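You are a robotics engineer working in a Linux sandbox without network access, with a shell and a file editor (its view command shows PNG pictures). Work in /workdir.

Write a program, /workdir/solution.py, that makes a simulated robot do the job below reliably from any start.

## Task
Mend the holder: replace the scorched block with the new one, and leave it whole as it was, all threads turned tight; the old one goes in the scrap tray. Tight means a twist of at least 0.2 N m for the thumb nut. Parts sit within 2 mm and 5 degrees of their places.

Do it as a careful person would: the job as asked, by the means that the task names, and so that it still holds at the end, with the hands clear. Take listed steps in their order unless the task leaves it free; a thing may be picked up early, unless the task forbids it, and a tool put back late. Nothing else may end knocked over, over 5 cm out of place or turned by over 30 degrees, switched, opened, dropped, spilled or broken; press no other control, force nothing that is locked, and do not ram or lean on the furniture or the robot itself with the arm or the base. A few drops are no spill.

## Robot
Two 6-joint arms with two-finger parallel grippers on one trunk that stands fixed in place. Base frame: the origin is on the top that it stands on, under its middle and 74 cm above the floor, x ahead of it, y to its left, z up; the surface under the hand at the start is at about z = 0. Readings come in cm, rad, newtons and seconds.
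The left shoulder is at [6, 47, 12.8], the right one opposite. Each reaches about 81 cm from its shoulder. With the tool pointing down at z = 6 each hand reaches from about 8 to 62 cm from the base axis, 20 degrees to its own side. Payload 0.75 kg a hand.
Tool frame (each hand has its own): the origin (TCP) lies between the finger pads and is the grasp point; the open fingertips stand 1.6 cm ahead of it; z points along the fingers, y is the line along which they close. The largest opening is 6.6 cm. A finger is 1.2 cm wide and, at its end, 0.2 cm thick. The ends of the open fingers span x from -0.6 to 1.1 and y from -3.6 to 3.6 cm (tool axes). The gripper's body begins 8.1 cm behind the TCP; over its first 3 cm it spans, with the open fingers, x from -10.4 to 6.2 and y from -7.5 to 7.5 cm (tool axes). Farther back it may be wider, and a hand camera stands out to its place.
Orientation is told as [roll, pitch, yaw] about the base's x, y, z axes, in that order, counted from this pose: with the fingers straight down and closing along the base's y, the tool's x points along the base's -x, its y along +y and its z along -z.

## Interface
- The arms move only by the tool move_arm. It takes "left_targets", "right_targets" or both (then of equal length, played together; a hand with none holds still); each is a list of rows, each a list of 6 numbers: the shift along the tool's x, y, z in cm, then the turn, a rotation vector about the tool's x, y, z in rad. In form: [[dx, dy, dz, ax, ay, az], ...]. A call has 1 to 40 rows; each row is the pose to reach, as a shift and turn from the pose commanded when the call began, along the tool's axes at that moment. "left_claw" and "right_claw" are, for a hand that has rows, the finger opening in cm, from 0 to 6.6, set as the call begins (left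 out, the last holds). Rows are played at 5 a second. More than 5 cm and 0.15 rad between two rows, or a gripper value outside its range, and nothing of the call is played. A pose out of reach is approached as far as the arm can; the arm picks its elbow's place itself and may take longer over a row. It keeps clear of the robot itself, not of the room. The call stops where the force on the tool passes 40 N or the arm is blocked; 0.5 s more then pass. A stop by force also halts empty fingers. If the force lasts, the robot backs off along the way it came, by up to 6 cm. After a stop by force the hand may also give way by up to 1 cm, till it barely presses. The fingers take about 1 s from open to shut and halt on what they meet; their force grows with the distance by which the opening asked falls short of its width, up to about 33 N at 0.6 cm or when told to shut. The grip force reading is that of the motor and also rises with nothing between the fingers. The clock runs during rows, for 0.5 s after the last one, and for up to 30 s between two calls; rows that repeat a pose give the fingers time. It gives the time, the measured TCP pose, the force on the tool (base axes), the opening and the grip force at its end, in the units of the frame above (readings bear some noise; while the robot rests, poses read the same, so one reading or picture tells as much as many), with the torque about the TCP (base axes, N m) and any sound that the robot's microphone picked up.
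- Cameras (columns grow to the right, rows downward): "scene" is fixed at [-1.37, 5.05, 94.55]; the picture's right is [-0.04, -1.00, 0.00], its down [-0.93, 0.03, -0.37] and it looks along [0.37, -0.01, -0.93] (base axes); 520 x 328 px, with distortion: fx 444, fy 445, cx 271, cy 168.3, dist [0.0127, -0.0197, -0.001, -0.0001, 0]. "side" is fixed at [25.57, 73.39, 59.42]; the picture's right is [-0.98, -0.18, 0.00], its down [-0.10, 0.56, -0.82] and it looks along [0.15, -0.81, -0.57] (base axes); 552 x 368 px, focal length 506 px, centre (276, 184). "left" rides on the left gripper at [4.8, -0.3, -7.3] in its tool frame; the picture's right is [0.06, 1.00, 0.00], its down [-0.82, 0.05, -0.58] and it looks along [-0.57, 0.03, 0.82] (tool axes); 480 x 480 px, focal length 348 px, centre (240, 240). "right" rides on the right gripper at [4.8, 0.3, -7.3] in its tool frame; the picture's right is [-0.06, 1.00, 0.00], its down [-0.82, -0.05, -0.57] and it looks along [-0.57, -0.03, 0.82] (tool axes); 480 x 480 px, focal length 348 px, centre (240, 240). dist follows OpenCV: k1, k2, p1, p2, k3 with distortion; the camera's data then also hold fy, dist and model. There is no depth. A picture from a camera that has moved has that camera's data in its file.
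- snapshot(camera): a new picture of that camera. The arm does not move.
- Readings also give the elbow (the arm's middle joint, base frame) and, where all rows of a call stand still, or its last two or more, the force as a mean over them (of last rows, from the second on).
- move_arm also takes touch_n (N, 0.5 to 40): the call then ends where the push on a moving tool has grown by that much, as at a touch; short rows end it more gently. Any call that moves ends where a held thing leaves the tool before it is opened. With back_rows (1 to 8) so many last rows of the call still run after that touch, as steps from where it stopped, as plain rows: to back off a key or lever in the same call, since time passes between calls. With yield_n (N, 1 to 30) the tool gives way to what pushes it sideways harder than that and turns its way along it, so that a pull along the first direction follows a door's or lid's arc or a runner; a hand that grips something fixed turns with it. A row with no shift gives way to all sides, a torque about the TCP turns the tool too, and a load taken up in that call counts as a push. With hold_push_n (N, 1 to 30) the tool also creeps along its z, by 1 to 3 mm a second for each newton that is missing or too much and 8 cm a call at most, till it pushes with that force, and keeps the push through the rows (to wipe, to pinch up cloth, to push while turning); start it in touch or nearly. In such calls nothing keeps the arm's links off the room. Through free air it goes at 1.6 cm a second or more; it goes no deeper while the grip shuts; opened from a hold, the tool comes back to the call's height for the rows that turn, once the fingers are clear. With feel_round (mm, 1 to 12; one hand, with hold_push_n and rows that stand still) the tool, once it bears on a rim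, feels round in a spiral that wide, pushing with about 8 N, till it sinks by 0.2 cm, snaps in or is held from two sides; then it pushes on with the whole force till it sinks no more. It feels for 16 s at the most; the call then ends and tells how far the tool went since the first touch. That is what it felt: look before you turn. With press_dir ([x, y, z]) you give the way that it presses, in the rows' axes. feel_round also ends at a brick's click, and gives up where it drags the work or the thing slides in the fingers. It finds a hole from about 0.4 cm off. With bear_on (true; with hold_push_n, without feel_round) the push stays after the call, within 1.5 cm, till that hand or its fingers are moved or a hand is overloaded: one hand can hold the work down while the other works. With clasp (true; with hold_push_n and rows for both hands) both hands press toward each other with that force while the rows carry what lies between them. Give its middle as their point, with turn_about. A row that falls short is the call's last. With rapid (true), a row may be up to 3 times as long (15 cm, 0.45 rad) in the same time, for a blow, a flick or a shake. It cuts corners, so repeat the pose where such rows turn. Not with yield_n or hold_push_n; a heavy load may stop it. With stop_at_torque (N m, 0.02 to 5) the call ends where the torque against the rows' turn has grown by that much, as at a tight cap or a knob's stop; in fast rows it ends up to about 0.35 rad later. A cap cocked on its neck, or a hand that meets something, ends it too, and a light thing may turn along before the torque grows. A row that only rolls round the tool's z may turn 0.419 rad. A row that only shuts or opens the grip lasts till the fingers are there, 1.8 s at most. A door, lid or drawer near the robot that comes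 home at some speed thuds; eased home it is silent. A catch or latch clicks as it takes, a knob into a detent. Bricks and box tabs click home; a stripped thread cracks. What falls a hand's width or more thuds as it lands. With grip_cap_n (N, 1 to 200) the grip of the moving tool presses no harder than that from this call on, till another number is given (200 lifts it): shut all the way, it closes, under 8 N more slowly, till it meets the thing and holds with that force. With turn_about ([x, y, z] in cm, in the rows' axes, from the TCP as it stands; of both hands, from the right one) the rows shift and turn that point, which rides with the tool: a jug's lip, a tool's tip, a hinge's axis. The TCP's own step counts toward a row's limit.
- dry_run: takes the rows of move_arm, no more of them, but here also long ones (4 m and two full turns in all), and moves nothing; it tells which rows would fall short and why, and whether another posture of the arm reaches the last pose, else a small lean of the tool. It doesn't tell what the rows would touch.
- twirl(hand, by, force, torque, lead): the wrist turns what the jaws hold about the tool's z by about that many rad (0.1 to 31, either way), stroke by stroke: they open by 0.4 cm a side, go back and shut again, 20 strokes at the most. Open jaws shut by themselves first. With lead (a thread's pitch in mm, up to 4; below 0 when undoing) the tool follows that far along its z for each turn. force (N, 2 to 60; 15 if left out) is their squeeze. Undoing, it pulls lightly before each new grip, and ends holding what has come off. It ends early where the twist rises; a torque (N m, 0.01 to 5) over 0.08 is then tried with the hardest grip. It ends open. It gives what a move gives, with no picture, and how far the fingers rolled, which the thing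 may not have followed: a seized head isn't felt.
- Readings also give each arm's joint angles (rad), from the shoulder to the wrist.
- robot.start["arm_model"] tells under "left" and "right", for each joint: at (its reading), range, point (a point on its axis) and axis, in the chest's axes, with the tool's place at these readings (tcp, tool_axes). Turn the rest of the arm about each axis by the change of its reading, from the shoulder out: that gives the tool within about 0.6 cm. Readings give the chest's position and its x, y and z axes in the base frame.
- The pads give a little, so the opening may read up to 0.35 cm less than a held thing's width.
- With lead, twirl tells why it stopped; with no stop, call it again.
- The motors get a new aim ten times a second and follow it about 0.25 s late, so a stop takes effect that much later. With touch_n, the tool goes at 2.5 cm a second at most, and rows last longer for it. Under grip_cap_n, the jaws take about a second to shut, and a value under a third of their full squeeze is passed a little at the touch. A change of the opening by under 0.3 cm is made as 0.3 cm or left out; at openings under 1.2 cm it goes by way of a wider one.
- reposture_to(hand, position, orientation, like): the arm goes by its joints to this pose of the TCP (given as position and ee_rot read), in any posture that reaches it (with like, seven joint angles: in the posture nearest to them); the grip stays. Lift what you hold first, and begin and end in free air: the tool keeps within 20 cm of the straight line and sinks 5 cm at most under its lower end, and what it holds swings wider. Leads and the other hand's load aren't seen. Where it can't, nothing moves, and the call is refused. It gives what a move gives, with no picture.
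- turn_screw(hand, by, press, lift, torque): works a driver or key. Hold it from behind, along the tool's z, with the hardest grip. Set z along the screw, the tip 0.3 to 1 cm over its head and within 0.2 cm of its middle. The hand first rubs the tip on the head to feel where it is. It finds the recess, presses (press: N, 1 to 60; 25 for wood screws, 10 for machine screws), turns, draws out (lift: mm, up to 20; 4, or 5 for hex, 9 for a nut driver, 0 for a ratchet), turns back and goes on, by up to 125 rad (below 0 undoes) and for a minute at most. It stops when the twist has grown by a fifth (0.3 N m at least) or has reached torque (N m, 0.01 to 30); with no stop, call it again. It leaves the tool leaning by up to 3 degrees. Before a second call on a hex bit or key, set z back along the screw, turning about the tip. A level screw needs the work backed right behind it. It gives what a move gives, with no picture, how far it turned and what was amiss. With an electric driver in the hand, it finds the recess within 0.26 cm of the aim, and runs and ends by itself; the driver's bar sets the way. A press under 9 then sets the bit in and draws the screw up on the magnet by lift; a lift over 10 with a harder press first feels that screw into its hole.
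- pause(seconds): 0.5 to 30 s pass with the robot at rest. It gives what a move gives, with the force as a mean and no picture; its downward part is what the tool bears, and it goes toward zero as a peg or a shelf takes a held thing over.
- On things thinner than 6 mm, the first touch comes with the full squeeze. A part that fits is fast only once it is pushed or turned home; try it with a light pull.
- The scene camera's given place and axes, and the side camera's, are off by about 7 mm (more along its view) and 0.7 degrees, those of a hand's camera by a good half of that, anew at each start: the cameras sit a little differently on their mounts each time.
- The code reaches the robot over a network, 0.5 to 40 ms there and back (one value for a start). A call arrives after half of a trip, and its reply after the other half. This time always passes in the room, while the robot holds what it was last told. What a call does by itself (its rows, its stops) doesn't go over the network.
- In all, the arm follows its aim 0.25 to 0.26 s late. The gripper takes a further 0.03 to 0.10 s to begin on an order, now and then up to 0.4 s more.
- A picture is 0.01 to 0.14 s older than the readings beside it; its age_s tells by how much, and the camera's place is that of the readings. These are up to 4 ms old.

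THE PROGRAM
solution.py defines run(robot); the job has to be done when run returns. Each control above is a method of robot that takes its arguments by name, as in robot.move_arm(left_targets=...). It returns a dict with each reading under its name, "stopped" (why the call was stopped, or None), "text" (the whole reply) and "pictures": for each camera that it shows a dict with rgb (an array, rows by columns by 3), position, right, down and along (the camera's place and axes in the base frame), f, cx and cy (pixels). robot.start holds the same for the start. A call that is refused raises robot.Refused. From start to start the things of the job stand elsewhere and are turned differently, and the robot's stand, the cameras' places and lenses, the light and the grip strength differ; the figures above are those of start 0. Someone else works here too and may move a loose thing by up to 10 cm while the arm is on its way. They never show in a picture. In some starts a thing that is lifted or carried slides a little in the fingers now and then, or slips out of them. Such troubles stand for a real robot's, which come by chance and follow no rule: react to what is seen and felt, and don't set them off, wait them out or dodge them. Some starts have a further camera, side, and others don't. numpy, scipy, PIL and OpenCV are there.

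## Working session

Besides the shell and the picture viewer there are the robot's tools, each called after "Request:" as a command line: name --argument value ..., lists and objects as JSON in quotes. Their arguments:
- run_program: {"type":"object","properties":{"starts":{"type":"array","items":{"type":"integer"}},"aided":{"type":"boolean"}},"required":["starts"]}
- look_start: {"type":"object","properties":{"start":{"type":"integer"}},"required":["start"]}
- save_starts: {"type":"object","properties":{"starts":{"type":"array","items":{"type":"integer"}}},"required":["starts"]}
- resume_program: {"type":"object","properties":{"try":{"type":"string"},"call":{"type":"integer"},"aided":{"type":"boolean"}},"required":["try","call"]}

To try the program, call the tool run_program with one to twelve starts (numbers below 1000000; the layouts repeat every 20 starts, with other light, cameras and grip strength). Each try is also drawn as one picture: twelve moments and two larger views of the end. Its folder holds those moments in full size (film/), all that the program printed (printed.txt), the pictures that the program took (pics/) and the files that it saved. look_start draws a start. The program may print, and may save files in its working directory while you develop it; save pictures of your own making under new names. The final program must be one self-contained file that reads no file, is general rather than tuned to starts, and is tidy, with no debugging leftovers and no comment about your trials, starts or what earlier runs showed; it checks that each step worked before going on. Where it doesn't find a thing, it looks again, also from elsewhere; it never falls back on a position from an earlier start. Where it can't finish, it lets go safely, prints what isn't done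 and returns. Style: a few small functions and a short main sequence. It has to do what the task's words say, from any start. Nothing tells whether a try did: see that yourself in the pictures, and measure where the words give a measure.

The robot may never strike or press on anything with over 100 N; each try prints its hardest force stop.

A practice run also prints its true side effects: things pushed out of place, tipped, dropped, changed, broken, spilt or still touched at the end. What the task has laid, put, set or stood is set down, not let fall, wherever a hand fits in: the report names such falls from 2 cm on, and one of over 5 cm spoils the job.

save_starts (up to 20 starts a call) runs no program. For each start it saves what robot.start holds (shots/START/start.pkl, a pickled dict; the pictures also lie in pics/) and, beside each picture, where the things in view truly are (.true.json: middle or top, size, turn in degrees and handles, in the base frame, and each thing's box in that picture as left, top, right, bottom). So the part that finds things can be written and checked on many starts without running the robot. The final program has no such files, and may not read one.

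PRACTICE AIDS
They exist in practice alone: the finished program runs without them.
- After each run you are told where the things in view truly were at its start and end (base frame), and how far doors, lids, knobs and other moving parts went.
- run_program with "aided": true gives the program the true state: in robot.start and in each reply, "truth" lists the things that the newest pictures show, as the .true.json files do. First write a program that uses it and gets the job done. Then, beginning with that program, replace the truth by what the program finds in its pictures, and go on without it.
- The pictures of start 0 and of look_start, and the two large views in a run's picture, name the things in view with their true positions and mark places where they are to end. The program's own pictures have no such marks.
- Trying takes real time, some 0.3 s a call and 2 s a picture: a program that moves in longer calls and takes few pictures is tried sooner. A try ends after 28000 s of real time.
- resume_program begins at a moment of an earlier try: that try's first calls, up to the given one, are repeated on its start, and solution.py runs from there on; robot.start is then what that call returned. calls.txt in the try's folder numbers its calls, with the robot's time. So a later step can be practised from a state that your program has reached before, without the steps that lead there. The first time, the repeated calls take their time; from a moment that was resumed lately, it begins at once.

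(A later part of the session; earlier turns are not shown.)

```bash
cd /workdir && cat src/35_map.py src/40_arm.py
```

```text
# ---------------------------------------------------------------- the table from above

CELL, LEAFLET_WIDTH = 0.25, 42
GRID = np.dstack(np.meshgrid(np.arange(0, 66, CELL), np.arange(-60, 60, CELL), indexing="ij"))


def cells(points):
    index = np.int32(np.round((points[..., :2] - GRID[0, 0]) / CELL))
    return tuple(np.moveaxis(np.clip(index, 0, np.array(GRID.shape[:2]) - 1), -1, 0))


def morph(image, operation, radius):
    size = 2 * round(radius / CELL) + 1
    return cv2.morphologyEx(np.float32(image), operation, cv2.getStructuringElement(cv2.MORPH_ELLIPSE, (size, size)))


def depth_in(mask):
    return cv2.distanceTransform(np.uint8(mask), cv2.DIST_L2, 5) * CELL


def blobs(mask):
    return cv2.findContours(np.uint8(mask), cv2.RETR_EXTERNAL, cv2.CHAIN_APPROX_SIMPLE)[0]


def filled(mask, least_area=0):
    large = [blob for blob in blobs(mask) if cv2.contourArea(blob) * CELL ** 2 >= least_area]
    return cv2.drawContours(np.zeros(mask.shape, np.uint8), large, -1, 1, -1) > 0


def relief(solids, T):
    """The height map of these boxes at this pose."""
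    heights = np.zeros(GRID.shape[:2], np.float32)
    for solid in sorted(solids, key=lambda s: s[4]):
        corners = carried(T, np.vstack([rim(solid, z, 0.4)[0] for z in solid[3:5]]))
        cv2.fillConvexPoly(heights, cv2.convexHull(np.c_[cells(corners)[::-1]]), corners[:, 2].max())
    return heights


class Plan:
    """Any camera's picture, redrawn as a map of the table's colours."""
    LEVEL = 2.0

    def __init__(self, picture, camera, holder=None):
        self.eye = camera[:3, 3]
        points = carried(inv(camera), np.dstack([GRID, np.full(GRID.shape[:2], self.LEVEL)]))
        focal, size = picture["f"], np.array(picture["rgb"].shape[1::-1])
        lens = np.array([[focal, 0, picture["cx"]], [0, picture.get("fy", focal), picture["cy"]], [0, 0, 1]])
        pixels = cv2.projectPoints(points.reshape(-1, 3), np.zeros(3), np.zeros(3), lens, picture.get("dist"))[0]
        pixels = np.float32(pixels).reshape(GRID.shape) - 0.5
        self.seen = (points[..., 2] > 0.6 * norm(points)) & ((pixels > 1) & (pixels < size - 2)).all(2)
        self.rgb = cv2.remap(picture["rgb"], pixels, None, cv2.INTER_LINEAR)
        self.masks = {name: mask & self.seen for name, mask in colours(self.rgb, self.seen).items()}
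        self.holder = np.zeros_like(self.seen)
        if holder is not None:
            self.holder = morph(relief(BASE.solids, holder), cv2.MORPH_DILATE, 0.5) > 0
        self.furniture = self.find_furniture()
        self.masks["white"] &= ~metal(self.rgb, self.holder & self.masks["white"])

    def find_furniture(self):
        """Where large things stand, but for the holder and the tray. At the sides they may be cut off, or unseen."""
        things = np.any([mask for name, mask in self.masks.items() if name != "table"], 0) & ~self.holder
        loose = morph(things & ~filled(things, 100) | self.masks["red"], cv2.MORPH_DILATE, 1) > 0
        clutter = self.seen & ~self.masks["table"] & ~self.holder & ~loose
        bulky, side = morph(filled(morph(clutter, cv2.MORPH_CLOSE, 1)), cv2.MORPH_OPEN, 2.5) > 0, np.abs(GRID[..., 1])
        return filled(bulky, 220) | bulky & (side > 38) | (side > np.where(self.seen, 55, 40))

    def furniture_heights(self):
        """Furniture is as high as a bin, but for the white leaflet, which leans back from its front edge."""
        white = morph(self.masks["white"] & (depth_in(~self.furniture) < 1.2), cv2.MORPH_CLOSE, 1)
        sheet = max(blobs(white), key=cv2.contourArea, default=None)
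        if sheet is None or cv2.contourArea(cv2.convexHull(sheet)) * CELL ** 2 < 100:
            return np.minimum(2 * depth_in(self.furniture), 27)
        hull = cv2.approxPolyDP(cv2.convexHull(sheet), 1 / CELL, True)
        corners = hull[:, 0, ::-1] * CELL + GRID[0, 0]
        a, b = max(zip(corners, np.roll(corners, -1, 0)), key=lambda ends: ends[1][1] - ends[0][1])
        along, half, inset = (b - a) / norm(b - a), max(norm(b - a), LEAFLET_WIDTH) / 2, depth_in(self.seen)
        middle = b - along * half if inset[cells(a)] < inset[cells(b)] else a + along * half
        leaflet = np.clip(1.45 * (GRID - middle) @ (along[1], -along[0]), 0, 27)
        leaflet[np.abs((GRID - middle) @ along) > half + 1] = 0
        bins = self.furniture & (depth_in(cv2.fillConvexPoly(np.ones_like(white), hull, 0)) > 2.5)
        return np.maximum(leaflet, 10.5 * bins)

    def candidates(self, colour, size):
        """Poses of the patches that have this colour and about this size, the best first.

        Furniture is left out, but for its very edge where a brass nut may have rolled against it.
        """
        clear = depth_in(self.furniture) < 2.5 if colour == "brass" else depth_in(~self.furniture) > 0.6
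        mask = self.masks[colour] & clear
        found = []
        for blob in blobs(morph(morph(mask, cv2.MORPH_CLOSE, 0.5), cv2.MORPH_OPEN, 0.5)):
            corners = cv2.boxPoints(cv2.minAreaRect(blob))[:, ::-1] * CELL + GRID[0, 0]
            short, long = sorted(np.diff(corners[:3], axis=0), key=norm)
            misfit = np.abs(np.log((norm(np.array([short, long])) + CELL) / size[:2])).max()
            ray = np.r_[corners.mean(0), self.LEVEL] - self.eye
            place = self.eye + ray * (0.7 * size[2] - self.eye[2]) / ray[2]
            if misfit < 0.6:
                found.append((misfit, pose((*place[:2], 0), (0, 0, np.arctan2(-long[0], long[1])))))
        return [T for _, T in sorted(found, key=lambda f: f[0])]

    def find_holder(self):
        """The holder's pose, from a blue plate with a brass nut at each end."""
        nuts = [T[:3, 3] for T in self.candidates("brass", (2.6, 2.6, 7.2))]
        for nest in self.candidates("blue", (4.4, 14, 6)):
            for a, b in itertools.permutations(nuts, 2):
                if b[1] > a[1] and abs(norm(b - a) - np.ptp(STUDS)) < 1 and norm((a + b) / 2 - nest[:3, 3]) < 2:
                    return pose((a + b) / 2, (0, 0, np.arctan2(a[0] - b[0], b[1] - a[1])))
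        return None


# ---------------------------------------------------------------- one arm

class Arm:
    """Moves one arm by its true tool pose, which differs from the reading by the calibrated errors."""
    JOINTS = [0, 1, 3, 4, 5, 6]
    # Expected size of the errors: camera mount (shift, turn), joint zeros, shift of the whole arm.
    SIGMAS = np.r_[[0.5] * 3, np.radians([0.4, 0.4, 0.4, 3, 0.6, 0.7, 3, 3, 3]), 2.0, 2.0, 0.4]
    FRICTION = np.array([3.6, 9.7, 5.8, 0.3, 0.3, 3.6]) / 1000  # rad by which a joint trails its command
    STIFFNESS = np.array([200, 340, 205, 55, 55, 12])  # N m per rad
    SLACK = doubt(0.025, 0.025, 0.025, 0.12, 0.12, 0.12)

    def __init__(self, robot, side):
        self.robot, self.side, self.reply = robot, side, robot.start
        self.outward = 1 if side == "left" else -1
        model = robot.start["arm_model"][side]
        self.zero, self.limits, self.axes, self.pivots = (
            np.array(model[key])[self.JOINTS] for key in ("at", "range", "axis", "point"))
        self.pivots = self.pivots + robot.start["chest position"]
        self.zero_pose = pose(np.add(model["tcp"], robot.start["chest position"]))
        self.zero_pose[:3, :3] = Rotation.from_matrix(np.transpose(model["tool_axes"])).as_matrix()
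        self.command = self.reading()
        self.given_mount = inv(self.reading()) @ camera_pose(robot.start["pictures"][side])
        self.part, self.grip = None, None
        self.forget()

    def forget(self):
        self.errors, self.covariance, self.sightings = np.zeros(15), np.diag(self.SIGMAS ** 2), []

    def get(self, name):
        return np.array(self.reply[f"{self.side}_{name}"])

    def joints(self):
        return self.get("joint angles")[self.JOINTS]

    def reading(self):
        return pose(self.get("position"), Rotation.from_euler("xyz", self.get("ee_rot")).as_rotvec()) @ DOWN

    def forward(self, joints):
        """The tool pose at these joint angles, and its Jacobian."""
        T, axes, pivots = np.eye(4), [], []
        for axis, pivot, angle in zip(self.axes, self.pivots, joints - self.zero):
            axes.append(T[:3, :3] @ axis)
            pivots.append(carried(T, pivot))
            turn = pose(turn=axis * angle)
            turn[:3, 3] = pivot - turn[:3, :3] @ pivot
            T = T @ turn
        T = T @ self.zero_pose
        return T, np.c_[np.cross(axes, T[:3, 3] - pivots), axes].T

    def inverse(self, target):
        """Joint angles that come as near as can be to a tool pose, and whether they get there within their limits."""
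        joints = self.zero.copy()
        for _ in range(25):
            T, J = self.forward(joints)
            miss = gap(target, T)
            if np.abs(miss).max() < 1e-3:
                break
            step = np.linalg.lstsq(J, miss, rcond=1e-4)[0]
            joints += step * np.r_[[min(1, 0.5 / np.abs(step[:5]).max())] * 5, 1]
        joints[5] = (joints[5] + np.pi) % (2 * np.pi) - np.pi
        room = np.minimum(joints - self.limits[:, 0], self.limits[:, 1] - joints) - (0.1, 0.1, 0.3, 1.5, 0.1, 0.15)
        return joints, np.abs(miss).max() < 1e-3 and room.min() > 0 and joints[4] > 0.25

    def offset(self, joints, errors):
        """The nudge from the read tool pose to the true one."""
        T, J = self.forward(joints)
        sag = np.eye(6)[2] * (0.021 + 0.00093 * (J[2, 2] - J[2, 4]))
        return gap(self.forward(joints + errors[6:12] + sag)[0], T) + np.r_[errors[12:], 0, 0, 0]

    def tool(self):
        return nudged(self.reading(), self.offset(self.joints(), self.errors))

    def mount(self, errors=None):
        errors = self.errors if errors is None else errors
        return nudged(self.given_mount, errors[:6])

    # -- seeing

    def picture(self):
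        return self.robot.snapshot(camera=self.side)["pictures"][self.side]

    def look(self, fingers=True):
        """A picture with the fingers masked, and the camera's true pose."""
        view = View(self.picture())
        if fingers:
            view.cover_fingers(inv(self.mount()), self.get("width"))
        return view, self.tool() @ self.mount()

    def learn(self, view, shape, predict, least_match):
        """Fit a shape whose pose in the camera is predict(errors), and update the errors from it."""
        guess, steps = predict(self.errors), np.diag(self.SIGMAS) * 0.01
        J = np.transpose([twist(inv(guess) @ predict(self.errors + step)) / step.max() for step in steps])
        seen, information, match = view.find(shape, guess, 2 * (J @ self.covariance @ J.T + self.SLACK), 90)
        if match < least_match:
            return False
        information = inv(inv(information + np.eye(6) * 1e-3) + self.SLACK)
        self.sightings.append((predict, inv(seen), root(information)))

        def misses(scaled):
            return np.concatenate([scaled] + [weight @ twist(back @ expected(scaled * self.SIGMAS))
                                              for expected, back, weight in self.sightings])
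        best = least_squares(misses, self.errors / self.SIGMAS, loss="soft_l1", f_scale=2, max_nfev=8)
        self.errors = best.x * self.SIGMAS
        self.covariance = inv(best.jac.T @ best.jac) * np.outer(self.SIGMAS, self.SIGMAS)
        return True

    def learn_mount(self):
        view, _ = self.look(fingers=False)
        return self.learn(view, Fingers(self.get("width")), lambda errors: inv(self.mount(errors)), 0.85)

    def learn_from(self, shape, place):
        reading, joints = self.reading(), self.joints()
        return self.learn(self.look()[0], shape, lambda errors: inv(
            nudged(reading, self.offset(joints, errors)) @ self.mount(errors)) @ place, 0.65)

    # -- moving

    def play(self, rows, claw=None, **options):
        """Play rows of move_arm and keep track of the commanded pose; gives the reason of a stop."""
        rows = np.array(rows, float)
        if claw is not None:
            options[f"{self.side}_claw"] = float(claw)
        self.reply = self.robot.move_arm(**{f"{self.side}_targets": rows.tolist()}, **options)
        stopped, last = self.reply["stopped"], rows[-1]
        if not stopped:
            self.command = self.command @ pose(last[:3], last[3:])
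        elif "row's line" in stopped and norm(last[:3]) > 0.05 and norm(last[3:]) < 0.05:
            share = (inv(self.command) @ self.reading())[:3, 3] @ last[:3] / (last[:3] @ last[:3])
            self.command = self.command @ pose(last[:3] * share, last[3:] * np.clip(share, 0, 1))
        else:
            self.command = self.reading()
        lag = gap(self.command, self.reading())
        if norm(lag[:3]) > 4 or norm(lag[3:]) > 0.2:
            self.command, stopped = self.reading(), stopped or "the arm fell short"
        return stopped

    def send(self, command, pace, **options):
        """Move the commanded pose in a straight line, by pace cm a row."""
        way = twist(inv(self.command) @ command)
        count = int(np.clip(np.ceil(max(norm(way[:3]) / pace, norm(way[3:]) / 0.13)), 1, 40))
        return self.play(np.outer(np.arange(1, count + 1) / count, way), **options)

    def roll(self, angle, sink=0.0, pace=0.4, **options):
        """Turn about the tool's z; positive turns are clockwise seen from above."""
        count = int(np.clip(np.ceil(abs(angle) / pace), 1, 40))
        return self.play(np.outer(np.arange(1, count + 1) / count, (0, 0, sink, 0, 0, angle)), **options)

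    def bear(self, target, force):
        """Press straight down with this force, over the target. Just lowering the command would push outward too."""
        J = self.forward(self.joints())[1]
        give = J @ (-J[2] * force / 100 / self.STIFFNESS)
        return self.send(nudged(self.reading(), give + gap(target, self.tool()) * (1, 1, 0, 1, 1, 1)), pace=0.4)

    def stir(self, radius=0.55):
        """Swing the command round in circles and back to where it was, to shake a pressed part into its hole."""
        phases = np.arange(1, 25) * np.pi / 4
        swell = np.minimum(1, 1.5 * np.sin(phases / 6))
        rows = np.outer(np.cos(phases), (radius, 0, 0, 0, 0, 0)) + np.outer(np.sin(phases), (0, radius, 0, 0, 0, 0))
        rows[:, 5] = 0.025 * np.sin(1.6 * phases)
        return self.play(rows * swell[:, None])

    def jaws(self, width):
        return self.play([np.zeros(6)], min(width, 6.6), grip_cap_n=34)

    def wrist(self, joints=None):
        """How far the wrist is rolled, in the sense of roll()."""
        return (self.joints() if joints is None else joints)[5] * np.sign(self.axes[5] @ self.zero_pose[:3, 2])

    def wrist_at(self, target):
        return self.wrist(self.inverse(self.uncorrected(target))[0])

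    def uncorrected(self, target):
        """The reading at which the tool is at this true pose."""
        joints, solved = self.inverse(target)
        return nudged(target, -self.offset(joints if solved else self.joints(), self.errors))

    def reaches(self, target, rise=5):
        """Whether the arm reaches this pose and the one so far above it, with the hand clear of the camera's post."""
        if norm(carried(target, np.outer((0, -10, -20), (0, 0, 1)))[:, :2]).min() < 9:
            return False
        return all(self.inverse(self.uncorrected(raised(target, dz)))[1] for dz in (0, rise))

    def go(self, target, **options):
        """Go straight to a true tool pose, ending up to 1 cm above it; a pose that is too far is drawn in."""
        before, inward = self.joints(), (self.pivots[1] - target[:3, 3]) * (1, 1, 0)
        nearer = (pose(inward / norm(inward) * pull) @ target for pull in range(5))
        target = next((T for T in nearer if self.reaches(T, 0)), target)
        stopped = self.send(raised(self.uncorrected(target), 0.3), 1.2 if self.part else 3.0, **options)
        if not stopped:
            self.anchor(before)
        return stopped

    def bend_elbow(self):
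        """A stretched arm no longer follows straight moves, so bring it back by its joints."""
        if self.joints()[2] < 0.15:
            joints = self.joints() + (0, -0.35, 0.6, 0, -0.25, 0)
            T = self.forward(joints)[0] @ DOWN
            self.reply = self.robot.reposture_to(
                hand=self.side, position=T[:3, 3].tolist(), like=np.insert(joints, 2, 0).tolist(),
                orientation=Rotation.from_matrix(T[:3, :3]).as_euler("xyz").tolist())
            self.command = self.reading()

    def glide(self, target, pace=1.0, free=True, **options):
        """Move a short, straight way to a true pose, leading each joint by its friction."""
        here, miss, before = self.reading(), gap(target, self.tool()), self.joints()
        J = self.forward(before)[1]
        need = np.linalg.solve(J, miss)
        lead = J @ (self.FRICTION * np.sign(need) * (np.abs(need) > 0.0008))
        count = int(np.clip(np.ceil(max(norm(miss[:3]) / pace, norm(miss[3:]) / 0.1)), 1, 38))
        shares = np.minimum(np.arange(1, count + 2) / count, 1)
        stopped = self.play([twist(inv(self.command) @ nudged(here, lead + miss * s)) for s in shares], **options)
        if free and not stopped:
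            if norm(self.get("wrist_force") / (14, 14, 8)) > 1:
                return "the hand bears on something"
            self.anchor(before)
        return stopped

    def anchor(self, before):
        """After a move through free air, the command is ahead of the reading by friction alone."""
        J, moved = self.forward(self.joints())[1], self.joints() - before
        lag = np.clip(np.linalg.solve(J, gap(self.command, self.reading())), -self.FRICTION, self.FRICTION)
        lag = np.where(np.abs(moved) > 0.0025, self.FRICTION * np.sign(moved), lag)
        self.command = nudged(self.reading(), J @ lag)

    def settle(self, target, within=(0.1, 0.1, 0.12), tries=8):
        """Glide until the tool is within so much of the target, along its own axes."""
        for _ in range(tries):
            miss = twist(inv(target) @ self.tool())
            if norm(np.r_[miss[:3] / within, miss[3:] / 0.015]) < 1.1:
                break
            stopped = self.glide(target, touch_n=12)
            if stopped:
                return stopped
        return None
```

```bash
cd /workdir && cat src/50_bench.py
```

```text
# ---------------------------------------------------------------- the bench and what is on it

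def hand_points(opening, thickness=1.0):
    """Points on the open fingers and on the underside of the gripper and its camera, in the tool frame."""
    fingers = [(x, side * (opening / 2 + y), 1.66 - up) for up in (0, 0.6, 1.2, 2, 3, 4.5, 6, 8) for side in (1, -1)
               for x in np.linspace(-0.16 - 0.37 * up, 0.83 + 0.2 * up, 3) for y in (0, (0.17 + 0.43 * up) * thickness)]
    body = [(x, y, -8.1) for x in np.linspace(-10.4, 6.2, 9) for y in np.linspace(-7.5, 7.5, 9)]
    return np.array(fingers + body + [(7.5, y, -7) for y in (-2, 0, 2)])


def levelled(T, z=None):
    return pose((*T[:2, 3], T[2, 3] if z is None else z), (0, 0, heading(T)))


def upright(T):
    return T[2, 2] > 0.98


def spins(count):
    return [spin(2 * np.pi * k / count) for k in range(count)]


def apart(A, B):
    return norm((A - B)[:2, 3])


def aligned(T, turns, like):
    """Of the equivalent turns of T, the one that heads most nearly like that pose."""
    return max((T @ turn for turn in turns), key=lambda U: U[:3, 0] @ like[:3, 0])


class Part:
    """A loose thing, which looks the same at each of its turns about z.

    seat is its pose on the holder, depth how far it sinks into that, and rise how far above it a nut now is.
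    """

    def __init__(self, name, shape, colour, turns, seat=(0, 0, 0), depth=0.0, grip_height=0.0, grip_turns=0):
        self.name, self.shape, self.colour, self.turns = name, shape, colour, spins(turns)
        self.seat, self.depth, self.seated = pose(seat), depth, False
        self.solids = shape.solids + PINS.solids * (shape is BLOCK)
        self.hull = Shape(self.solids).hull
        self.place, self.last, self.level, self.rise = None, pose(), 0.0, 0.0
        self.hints, self.rivals, self.refuted = [], [], []
        self.grips = [pose((0, 0, grip_height)) @ turn @ DOWN for turn in spins(grip_turns)]

    def lose(self):
        self.last, self.place = self.place, None

    def refute(self):
        self.refuted.append(self.place)
        self.hints = [hint for hint in self.hints if apart(hint, self.place) > 2]
        self.lose()

    def width(self, grip):
        """The part's size between the fingers of a tool at this pose in its frame."""
        return np.ptp(self.shape.hull[np.abs(self.shape.hull[:, 1]) < 2.61] @ grip[:3, 1])

    def leaning_grips(self):
        """Grips from all round, for a part that is toppled or hard to get at."""
        ways = [pose(self.shape.middle) @ turn for turn in spins(12 if self.shape is NUT else 4)]
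        ways += [pose(NUT.size * (0, 0, 0.5), (angle, 0, 0)) for angle in (np.pi / 2, -np.pi / 2) if self.shape is NUT]
        grips = [way @ pitch(angle) @ pose((-0.3, 0, -short))
                 for way in ways for angle in np.radians(np.arange(7.5, 360, 15)) for short in (1.0, 1.6)]
        return [g for g in grips if not self.shape.holds(carried(g, hand_points(self.width(g) + 0.4))).any()]

    def resting(self, T, level):
        """The pose like T at which the part rests at this level."""
        return levelled(T, level) if upright(T) else raised(T, level - carried(T, self.hull)[:, 2].min())

    def laid(self, spots, tilt):
        """Poses at which the part lies low on the table at these spots, tipped to either side by this angle."""
        poses = [self.resting(spot @ pitch(angle) @ turn, 0)
                 for spot in spots for angle in {tilt, -tilt} for turn in spins(12 if self.shape is NUT else 4)]
        return [T for T in poses if carried(T, self.shape.hull)[:, 2].max() < 6]

    def lies(self):
        """The ways in which the part may lie or lean after a fall."""
        place = pose(carried(self.place, self.shape.middle)) @ spin(heading(self.place @ spin(np.pi / 2)) - np.pi / 2)
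        tips = {BLOCK: [(0, k, 0) for k in (0, 1, 2, 8)] + [(k, 0, 0) for k in (1, 2, 3, 4)], TRAY: [(0, 0, 0)],
                NEST: [(0, k, 0) for k in range(-7, 9)], NUT: [(0, k, 0) for k in range(9)]}[self.shape]
        return [place @ pose(turn=np.multiply(tip, np.pi / 8)) @ pose(-self.shape.middle) for tip in tips]

    def spot(self, view, camera, T, angles, reach):
        """Roughly where the picture shows the part, if it lies like T but for one of these turns on the table."""
        angles = [0] if self.shape is NUT and abs(T[2, 2]) > 0.98 else np.radians(angles)
        about, top, eye = pose(carried(T, self.shape.middle)), self.shape.size * (0, 0, 0.8), camera[:3, 3]
        guesses = [inv(camera) @ about @ spin(angle) @ inv(about) @ T for angle in angles]
        slid, guess = (camera @ U for U in view.search(self.shape, guesses, reach)[0])
        ray = carried(slid, top) - eye
        return pose(eye + ray * (carried(guess, top)[2] - eye[2]) / ray[2] - carried(guess, top)) @ guess

    def spots(self, view, camera, levels):
        """Where the picture shows the part for each lie and level.

        A block's outline is much alike on its four long sides; for the scorched one, it does not matter which is up.
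        """
        angles, middle = range(-15, 16, 3) if self.shape in (NEST, TRAY) else range(0, 360, 6), pose(self.shape.middle)
        ways = [middle @ pitch(k * np.pi / 2) @ inv(middle) for k in range(4 if self.colour == "white" else 1)]
        spots = [self.spot(view, camera, self.resting(T, level), angles, 80) for T in self.lies() for level in levels]
        return [T @ way for T in spots for way in ways]

    def pins_shown(self, view, T):
        """From -1 to 1, how well the new block's brass pins show where this pose in the camera puts them."""
        pins = view.area(PINS, T, 2) & ~(view.area(BLOCK, T) & (inv(T)[2, 3] < BLOCK.size[2]))
        found, expected = view.masks["brass"][pins].sum(), 0.06 * pins.sum()
        return (found - expected) / (found + expected + 20)

    def unsupported(self, T, heights):
        """How far the part at this pose sinks into what is under it, or floats above that."""
        points = carried(T, self.hull)
        least, most = ((morph(heights, operation, 0.5)[cells(points)] - points[:, 2]).max()
                       for operation in (cv2.MORPH_ERODE, cv2.MORPH_DILATE))
        return max(least, -most, 0)

    def match(self, view, camera, guess, heights):
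        """Fit the part near a guess. Gives a rank, the share of edges that match and the pose."""
        leaning, axes = np.abs(guess[2, :3]).max() < 0.98, np.kron(np.eye(2), guess[:3, :3])
        tilt = 10 if leaning else 0.5 if upright(guess) else 2
        seen, _, match = view.fit(self.shape, inv(camera) @ guess, axes.T @ doubt(0.5, 0.5, 0.3, tilt, tilt, 5) @ axes)
        body, place = view.area(self.shape, seen), camera @ seen
        share, spill = view.share(self.colour, body), view.share(self.colour, view.area(self.shape, seen, 10) & ~body)
        pins = self.pins_shown(view, seen) if self.colour == "white" else 0
        self.terms = match, share, spill, pins, leaning, min(self.unsupported(place, heights), 1.5), place[2, 2]
        rank = np.dot(self.terms, (1, 0.5, -0.5, 0.4, -0.1, -0.2, 0.03))
        return rank, match * (share > 0.25), place


class Bench:
    """Both arms, and where everything is believed to be."""

    def __init__(self, robot):
        self.robot, self.arms = robot, [Arm(robot, "left"), Arm(robot, "right")]
        self.holder, self.plan, self.taboo, self.setbacks = None, None, [], 0
        self.nuts = [Part("thumb nut", NUT, "brass", 8, (0, y, 3.8), STUD_TOP - 3.8, 2.0, 8) for y in STUDS]
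        self.nest = Part("nest", NEST, "blue", 1, (0, 0, 2.4), STUD_TOP - 2.4, 3.4, 2)
        self.old = Part("scorched block", BLOCK, "brown", 2, (0, 0, 1.4), 1.0, 3.0, 4)
        self.new = Part("new block", BLOCK, "white", 2, (0, 0, 1.4), 1.0, 3.0, 4)
        self.tray = Part("scrap tray", TRAY, "red", 2)
        self.parts = [*self.nuts, self.nest, self.old, self.new, self.tray]

    # -- what is where

    def holder_shape(self):
        """The holder with the parts that now show on it."""
        solids, marks = list(BASE.solids), list(BASE.marks)
        for part in self.parts:
            if part.seated and not (self.nest.seated and part.shape is BLOCK):
                solids += shifted(part.shape.solids, raised(part.seat, part.rise))
                marks += shifted(part.shape.marks, raised(part.seat, part.rise))
        return Shape(solids, marks, feet=False)

    def heights(self, without=None):
        """A height map of everything, the camera's post included."""
        post = np.where(norm(GRID) < 2.5, 40, 8 * (norm(GRID) < 4.5))
        base = relief(BASE.solids, self.holder)
        base[relief([POCKET], self.holder) > 0] = POCKET[3]
        layers = [self.plan.furniture_heights(), post, base]
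        for part in self.parts:
            if part is not without and part.place is not None:
                layers.append(relief(part.solids, part.place))
                if part is self.tray:
                    layers[-1][depth_in(layers[-1]) > 0.7] = TRAY_FLOOR
        return np.float32(np.max(layers, 0))

    def plans(self):
        """Maps of the table: the scene camera's and then, while more are asked for, the hand cameras'."""
        for arm in self.arms:
            self.rest(arm)
        picture = self.robot.snapshot(camera="scene")["pictures"]["scene"]
        self.plan = Plan(picture, camera_pose(picture), self.holder)
        yield self.plan
        for arm in self.arms:
            for x, y, yaw in (17, 40, 0), (16, 20, -0.4), (24, 6, 0), (32, 16, -1.5):
                arm.go(pose((x, y * arm.outward, 24), (0, 0, yaw * arm.outward)) @ DOWN)
                yield Plan(arm.picture(), arm.tool() @ arm.mount(), self.holder)
            self.rest(arm)

    def find_holder(self):
        for plan in self.plans():
            holder = plan.find_holder()
            if holder is not None:
                return holder
        raise Trouble("the holder with its nest and nuts is not in sight")

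    def survey(self, *wanted):
        """Update the loose things' places, and keep looking until the wanted ones are found."""
        loose = [part for part in self.parts if not part.seated]
        for plan in self.plans():
            found = {part: plan.candidates(part.colour, part.shape.size) for part in loose}
            for part in loose if plan is self.plan else ():
                if part.place is not None and all(apart(T, part.place) > 1.5 for T in found[part]):
                    part.lose()
            for part in loose:
                if part.place is None:
                    self.adopt(part, found[part])
            missing = [part for part in wanted if part.place is None]
            if not missing:
                return
        missing[0].refuted = []
        raise Trouble(f"the {missing[0].name} is not in sight")

    def twins(self, part):
        """The places of the other parts that look like this one."""
        return [p.place for p in self.parts if p is not part and p.colour == part.colour and p.place is not None]

    def adopt(self, part, candidates):
        """Take the likeliest candidate in the work area that no other part claims, or else the place of a slip."""
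        def refutals(T):
            return sum(apart(T, other) < 2 for other in part.refuted)

        def unlikeliness(T):
            reached = any(arm.reaches(levelled(T, 4) @ DOWN) for arm in self.arms)
            strayed = sum(0.04 * apart(T, hint) or 0.6 for hint in part.hints)
            return refutals(T) + 3 * (not reached) + strayed + 0.5 * self.plan.holder[cells(T[:3, 3])]

        free = [T for T in candidates + part.hints if apart(T, self.holder) < 45 and refutals(T) < 2
                and all(apart(T, other) > 2 + 0.4 * other[2, 3] for other in self.twins(part))]
        if free:
            part.place = aligned(min(free, key=unlikeliness), spins(2), part.last)
            part.level = float(self.heights(part)[cells(part.place[:3, 3])]) if part is not self.tray else 0.0
            part.place = levelled(part.place, part.level)

    def sight(self, arm, part, anew):
        """Find a lying part near its believed place in the hand camera. Anew, it may lie any way, on anything;
        the lies that are nearly as likely as the best are kept as rivals, for the next pictures to decide."""
        (view, camera), heights = self.look(arm), self.heights(part)
        view.focus_on(part.colour, inv(camera) @ self.holder)
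        if anew:
            near = heights[norm(GRID - part.place[:2, 3]) < 3.5]
            levels = {part.level} | {level for level in np.unique(near) if (near == level).sum() > 25}
            guesses = [(0, T) for T in part.spots(view, camera, levels)]
            seat = raised(self.holder @ part.seat, part.rise)
            if apart(seat, part.place) < 4:
                guesses.append((0.2, part.spot(view, camera, seat, [0], 8)))
        else:
            spotted = [(lead, T, part.spot(view, camera, T, range(-9, 10, 3), 45)) for lead, T in part.rivals]
            guesses = [(lead - 0.1 * apart(T, before), T) for lead, before, T in spotted]
        fits = [(lead + rank, *fit) for lead, T in guesses for rank, *fit in [part.match(view, camera, T, heights)]]
        best, match, place = max(fits, key=lambda fit: fit[0])
        if match < 0.5 or any(apart(place, other) < 1.5 for other in self.twins(part)):
            return False
        part.rivals = [(rank - best, T) for rank, _, T in fits if rank > best - 0.3]
        part.place = place if part.shape is NUT and not upright(place) else aligned(place, part.turns, part.place)
        foot = carried(place, part.hull)[:, 2].min()
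        part.level = min(np.unique(heights), key=lambda level: abs(level - foot))
        return True

    def sight_holder(self, arm):
        """The holder's pose as this arm's camera has it from here."""
        view, camera = self.look(arm)
        shape, guess = self.holder_shape(), inv(camera) @ self.holder
        seen, _, match = view.fit(shape, guess, doubt(0.1, 0.1, 0.1, 0.3, 0.3, 0.3))
        if match < 0.55:
            seen, _, match = view.find(shape, guess, doubt(0.3, 0.3, 0.3, 1, 1, 1), 20)
        if match < 0.45:
            raise Trouble("the holder does not look as it should")
        return camera @ seen

    def sits(self, arm, part):
        """Whether the hand camera shows the part on its seat."""
        seat = self.sight_holder(arm) @ part.seat
        view, camera = arm.look()
        top = Shape(part.shape.solids, part.shape.marks, feet=False)
        seen, _, match = view.fit(top, inv(camera) @ seat, doubt(0.03, 0.03, 0.1, 0.5, 0.5, 1), reaches=(4, 3, 2, 2))
        return match > 0.5 and norm((camera @ seen - seat)[:3, 3]) < 0.25

    def look(self, arm):
        """A hand picture. A held part, which may have slid or tipped between the pads, is measured and masked."""
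        view, camera = arm.look()
        if arm.part:
            shape, tool, held = arm.part.shape, inv(arm.mount()), inv(arm.grip)
            guesses = [tool @ nudged(held, np.r_[0, 0, slide, 0, tilt, 0])
                       for slide in (0, 0.4, 0.8) for tilt in (-0.2, 0, 0.2)]
            edges, fits = len(view.outline(shape, tool @ held)[0]), []
            for guess in [tool @ held] + [T for T, _ in view.search(shape, guesses, 40)[:4]]:
                seen, _, match = view.fit(shape, guess, doubt(0.25, 0.25, 0.25, 1.5, 1.5, 1.5))
                moved, shown = gap(seen, tool @ held), len(view.outline(shape, seen)[0]) / edges
                fits.append((match * shown - 0.15 * norm(moved[:3]) - 0.7 * norm(moved[3:]), seen))
            worth, seen = max(fits, key=lambda fit: fit[0])
            if worth < 0.3:
                raise Trouble(f"the {arm.part.name} does not show in the fingers")
            arm.grip = inv(arm.mount() @ seen)
            view.cover(view.silhouette(shape, seen))
            say('held', round(worth, 2), inv(arm.grip)[:3, 3], np.degrees(inv(arm.grip)[:2, 2]).round(1))
        return view, camera

    # -- getting about

    def rest(self, arm):
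        """Lift the hand out of the way, in front of its own shoulder."""
        target = pose(arm.pivots[1] * (1, 1, 0) + (19, 0, 24)) @ DOWN
        if norm((arm.tool() - target)[:3, 3]) > 4:
            if self.holder is None:
                arm.go(raised(arm.tool(), max(0, 20 - arm.tool()[2, 3])))
                arm.go(target)
            else:
                self.travel(arm, target)

    def headroom(self, arm):
        """A function that tells how far the hand, with what it holds, must rise to clear everything at some poses."""
        heights, points = morph(self.heights(arm.part), cv2.MORPH_DILATE, 1.25), hand_points(arm.get("width"))
        heights = np.maximum(heights, morph(self.plan.furniture_heights(), cv2.MORPH_DILATE, 2.75))
        if arm.part:
            points = np.vstack([points, carried(inv(arm.grip), arm.part.shape.hull)])

        def lift(poses):
            swept = np.vstack([carried(T, points) for T in poses])
            return max(0.0, (heights[cells(swept)] + 1.2 - swept[:, 2]).max())
        return lift

    def travel(self, arm, target, **options):
        """Go to a pose over whatever lies between. Way points keep the hand, and above all a held part, low."""
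        for other in self.arms:
            if other is not arm and abs(target[1, 3]) < 40:
                self.rest(other)
        arm.bend_elbow()
        lift, start = self.headroom(arm), arm.tool()
        wind = arm.wrist_at(target) - arm.wrist()
        rolls = [spin(angle) for angle in np.linspace(0, wind * (abs(wind) > 1), 16)]

        def rise(a, b):
            return lift([nudged(a, gap(b, a) * share) for share in np.linspace(0, 1, 30)])

        def leg(end):
            up = rise(arm.tool(), end)
            for T in [raised(arm.tool(), up), raised(end, up), end] if up > 0.3 else [end]:
                self.expect_free(arm, arm.go(T, **options))

        inward = (arm.pivots[1] + (19, 0, 0) - start[:3, 3]) * (1, 1, 0)
        vias = [pose(inward * share) @ start for share in np.linspace(0, 1, 9)]
        vias = [raised(T, lift([T @ roll for roll in rolls])) for T in vias]
        costs = [3 * k + T[2, 3] + max(rise(start, T), rise(T @ rolls[-1], target)) for k, T in enumerate(vias)]
        via = vias[np.argmin(costs)]
        if norm((via - start)[:3, 3]) > 0.3 and (abs(wind) > 1 or np.argmin(costs)):
            leg(via)
        if abs(wind) > 1:
            self.expect_free(arm, arm.roll(wind))
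        if arm.part:
            low, high = sorted([arm.tool(), target], key=lambda T: T[2, 3])
            across = gap(high, low) * (1, 1, 0, 1, 1, 1)
            level = [nudged(raised(low, 0.5), across * share) for share in np.linspace(0, 0.8, 17)]
            clear = list(itertools.takewhile(lambda T: lift([T]) < 0.3, level))[:-2]
            if clear and apart(clear[-1], low) > 5:
                leg(clear[-1])
        leg(target)

    def expect_free(self, arm, stopped):
        """Check after a move that nothing was in the way and that a held part is still held."""
        part = arm.part
        if part and (arm.get("width") < part.width(arm.grip) - 0.7 or "left the tool" in (stopped or "")):
            part.last, part.place, arm.part = arm.tool() @ inv(arm.grip), None, None
            part.hints = [part.last]
            raise Trouble(f"the {part.name} slipped out of the fingers")
        if stopped:
            raise Trouble("the hand met something on its way")

    def choose(self, part, goals, leaning):
        """The arm, grip and goal with most room for the hand; None if no arm reaches the part and a goal.

        After each setback, another heading of the hand is favoured.
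        """
        heights, place = self.heights(part), part.place if part.seated else part.resting(part.place, part.level)
        grown = [morph(heights, cv2.MORPH_DILATE, margin) + 0.1 for margin in (0, 0.25, 0.5, 0.75, 1, 1.5, 2)]

        def worth(arm, T, grip):
            if (T @ grip)[2, 2] > -0.75:
                return -np.inf
            full, thin = (carried(T @ grip, hand_points(part.width(grip) + 1, thickness)) for thickness in (1, 0.3))
            room = sum((layer[cells(full)] < full[:, 2]).all() for layer in grown)
            room = room or 0.2 * (grown[0][cells(thin)] < thin[:, 2]).all()
            return np.sqrt(room) if room and arm.reaches(T @ grip) else -np.inf

        options = []
        for arm, grip in itertools.product(self.arms, part.leaning_grips() if leaning else part.grips):
            first = worth(arm, place, grip)
            for goal in (list(goals) or [place]) if first > 0 else ():
                last = worth(arm, goal, grip)
                if last > 0:
                    rolls = [arm.wrist_at(T @ grip) for T in (place, goal)]
                    winding = np.abs(np.diff([arm.wrist(), *rolls])).sum()
                    effort = 0.05 * winding + 0.02 * norm(goal[:3, 3] - arm.pivots[1])
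                    change = 0.1 * self.setbacks * np.cos(heading(place @ grip) - 2.4 * self.setbacks)
                    options.append((first + last - effort + change - 0.3 * (place @ grip)[2, 3], arm, grip, goal))
        return max(options, key=lambda o: o[0])[1:] if options else None

    def room(self, part):
        """For each place on the table, how far the nearest other thing is."""
        room = depth_in((self.heights(part) == 0) & self.plan.seen)
        for place in self.taboo:
            room = np.minimum(room, norm(GRID - place[:2, 3]) - 2)
        return room

    def free_spot(self, arm, users):
        """A clear place near by for the held part, within reach of this arm and of the users."""
        part, here = arm.part, arm.part.resting(arm.tool() @ inv(arm.grip), 0)
        spots = GRID[::4, ::4].reshape(-1, 2)
        clear = self.room(part)[cells(spots[:, None] + carried(here, part.shape.hull)[:, :2] - here[:2, 3])].min(1)
        cost = norm(spots - here[:2, 3]) - 6 * np.minimum(clear, 4.5) + 2 * np.maximum(0, 18 - norm(spots))
        for user in {arm, *users}:
            cost += 3 * np.maximum(0, norm(spots - user.pivots[1, :2]) - 53)
        for turn, k in itertools.product(spins(2), np.argsort(np.where(clear > 1.5, cost, np.inf))[:60]):
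            T = pose((*spots[k], 0)) @ turn @ pose((*-here[:2, 3], 0)) @ here
            if arm.reaches(T @ arm.grip) and all(any(u.reaches(T @ g) for g in part.grips) for u in users):
                return T
        raise Trouble(f"there is no free place for the {part.name}")

    def turning_spots(self, part):
        """Roomy places, with y toward a shoulder, so that the hand can lean to either side there."""
        off_centre = 0.5 * np.maximum(0, np.abs(GRID[..., 1]) - 28) + np.maximum(0, 18 - GRID[..., 0])
        room, spots = np.minimum(self.room(part), 16) - off_centre, []
        for arm, distance in itertools.product(self.arms, (30, 37, 44)):
            away = GRID - arm.pivots[1, :2]
            best = np.unravel_index(np.argmax(room - np.abs(norm(away) - distance)), room.shape)
            spots.append(pose((*GRID[best], 0), (0, 0, np.arctan2(*away[best][::-1]) + np.pi / 2)))
        return spots
```

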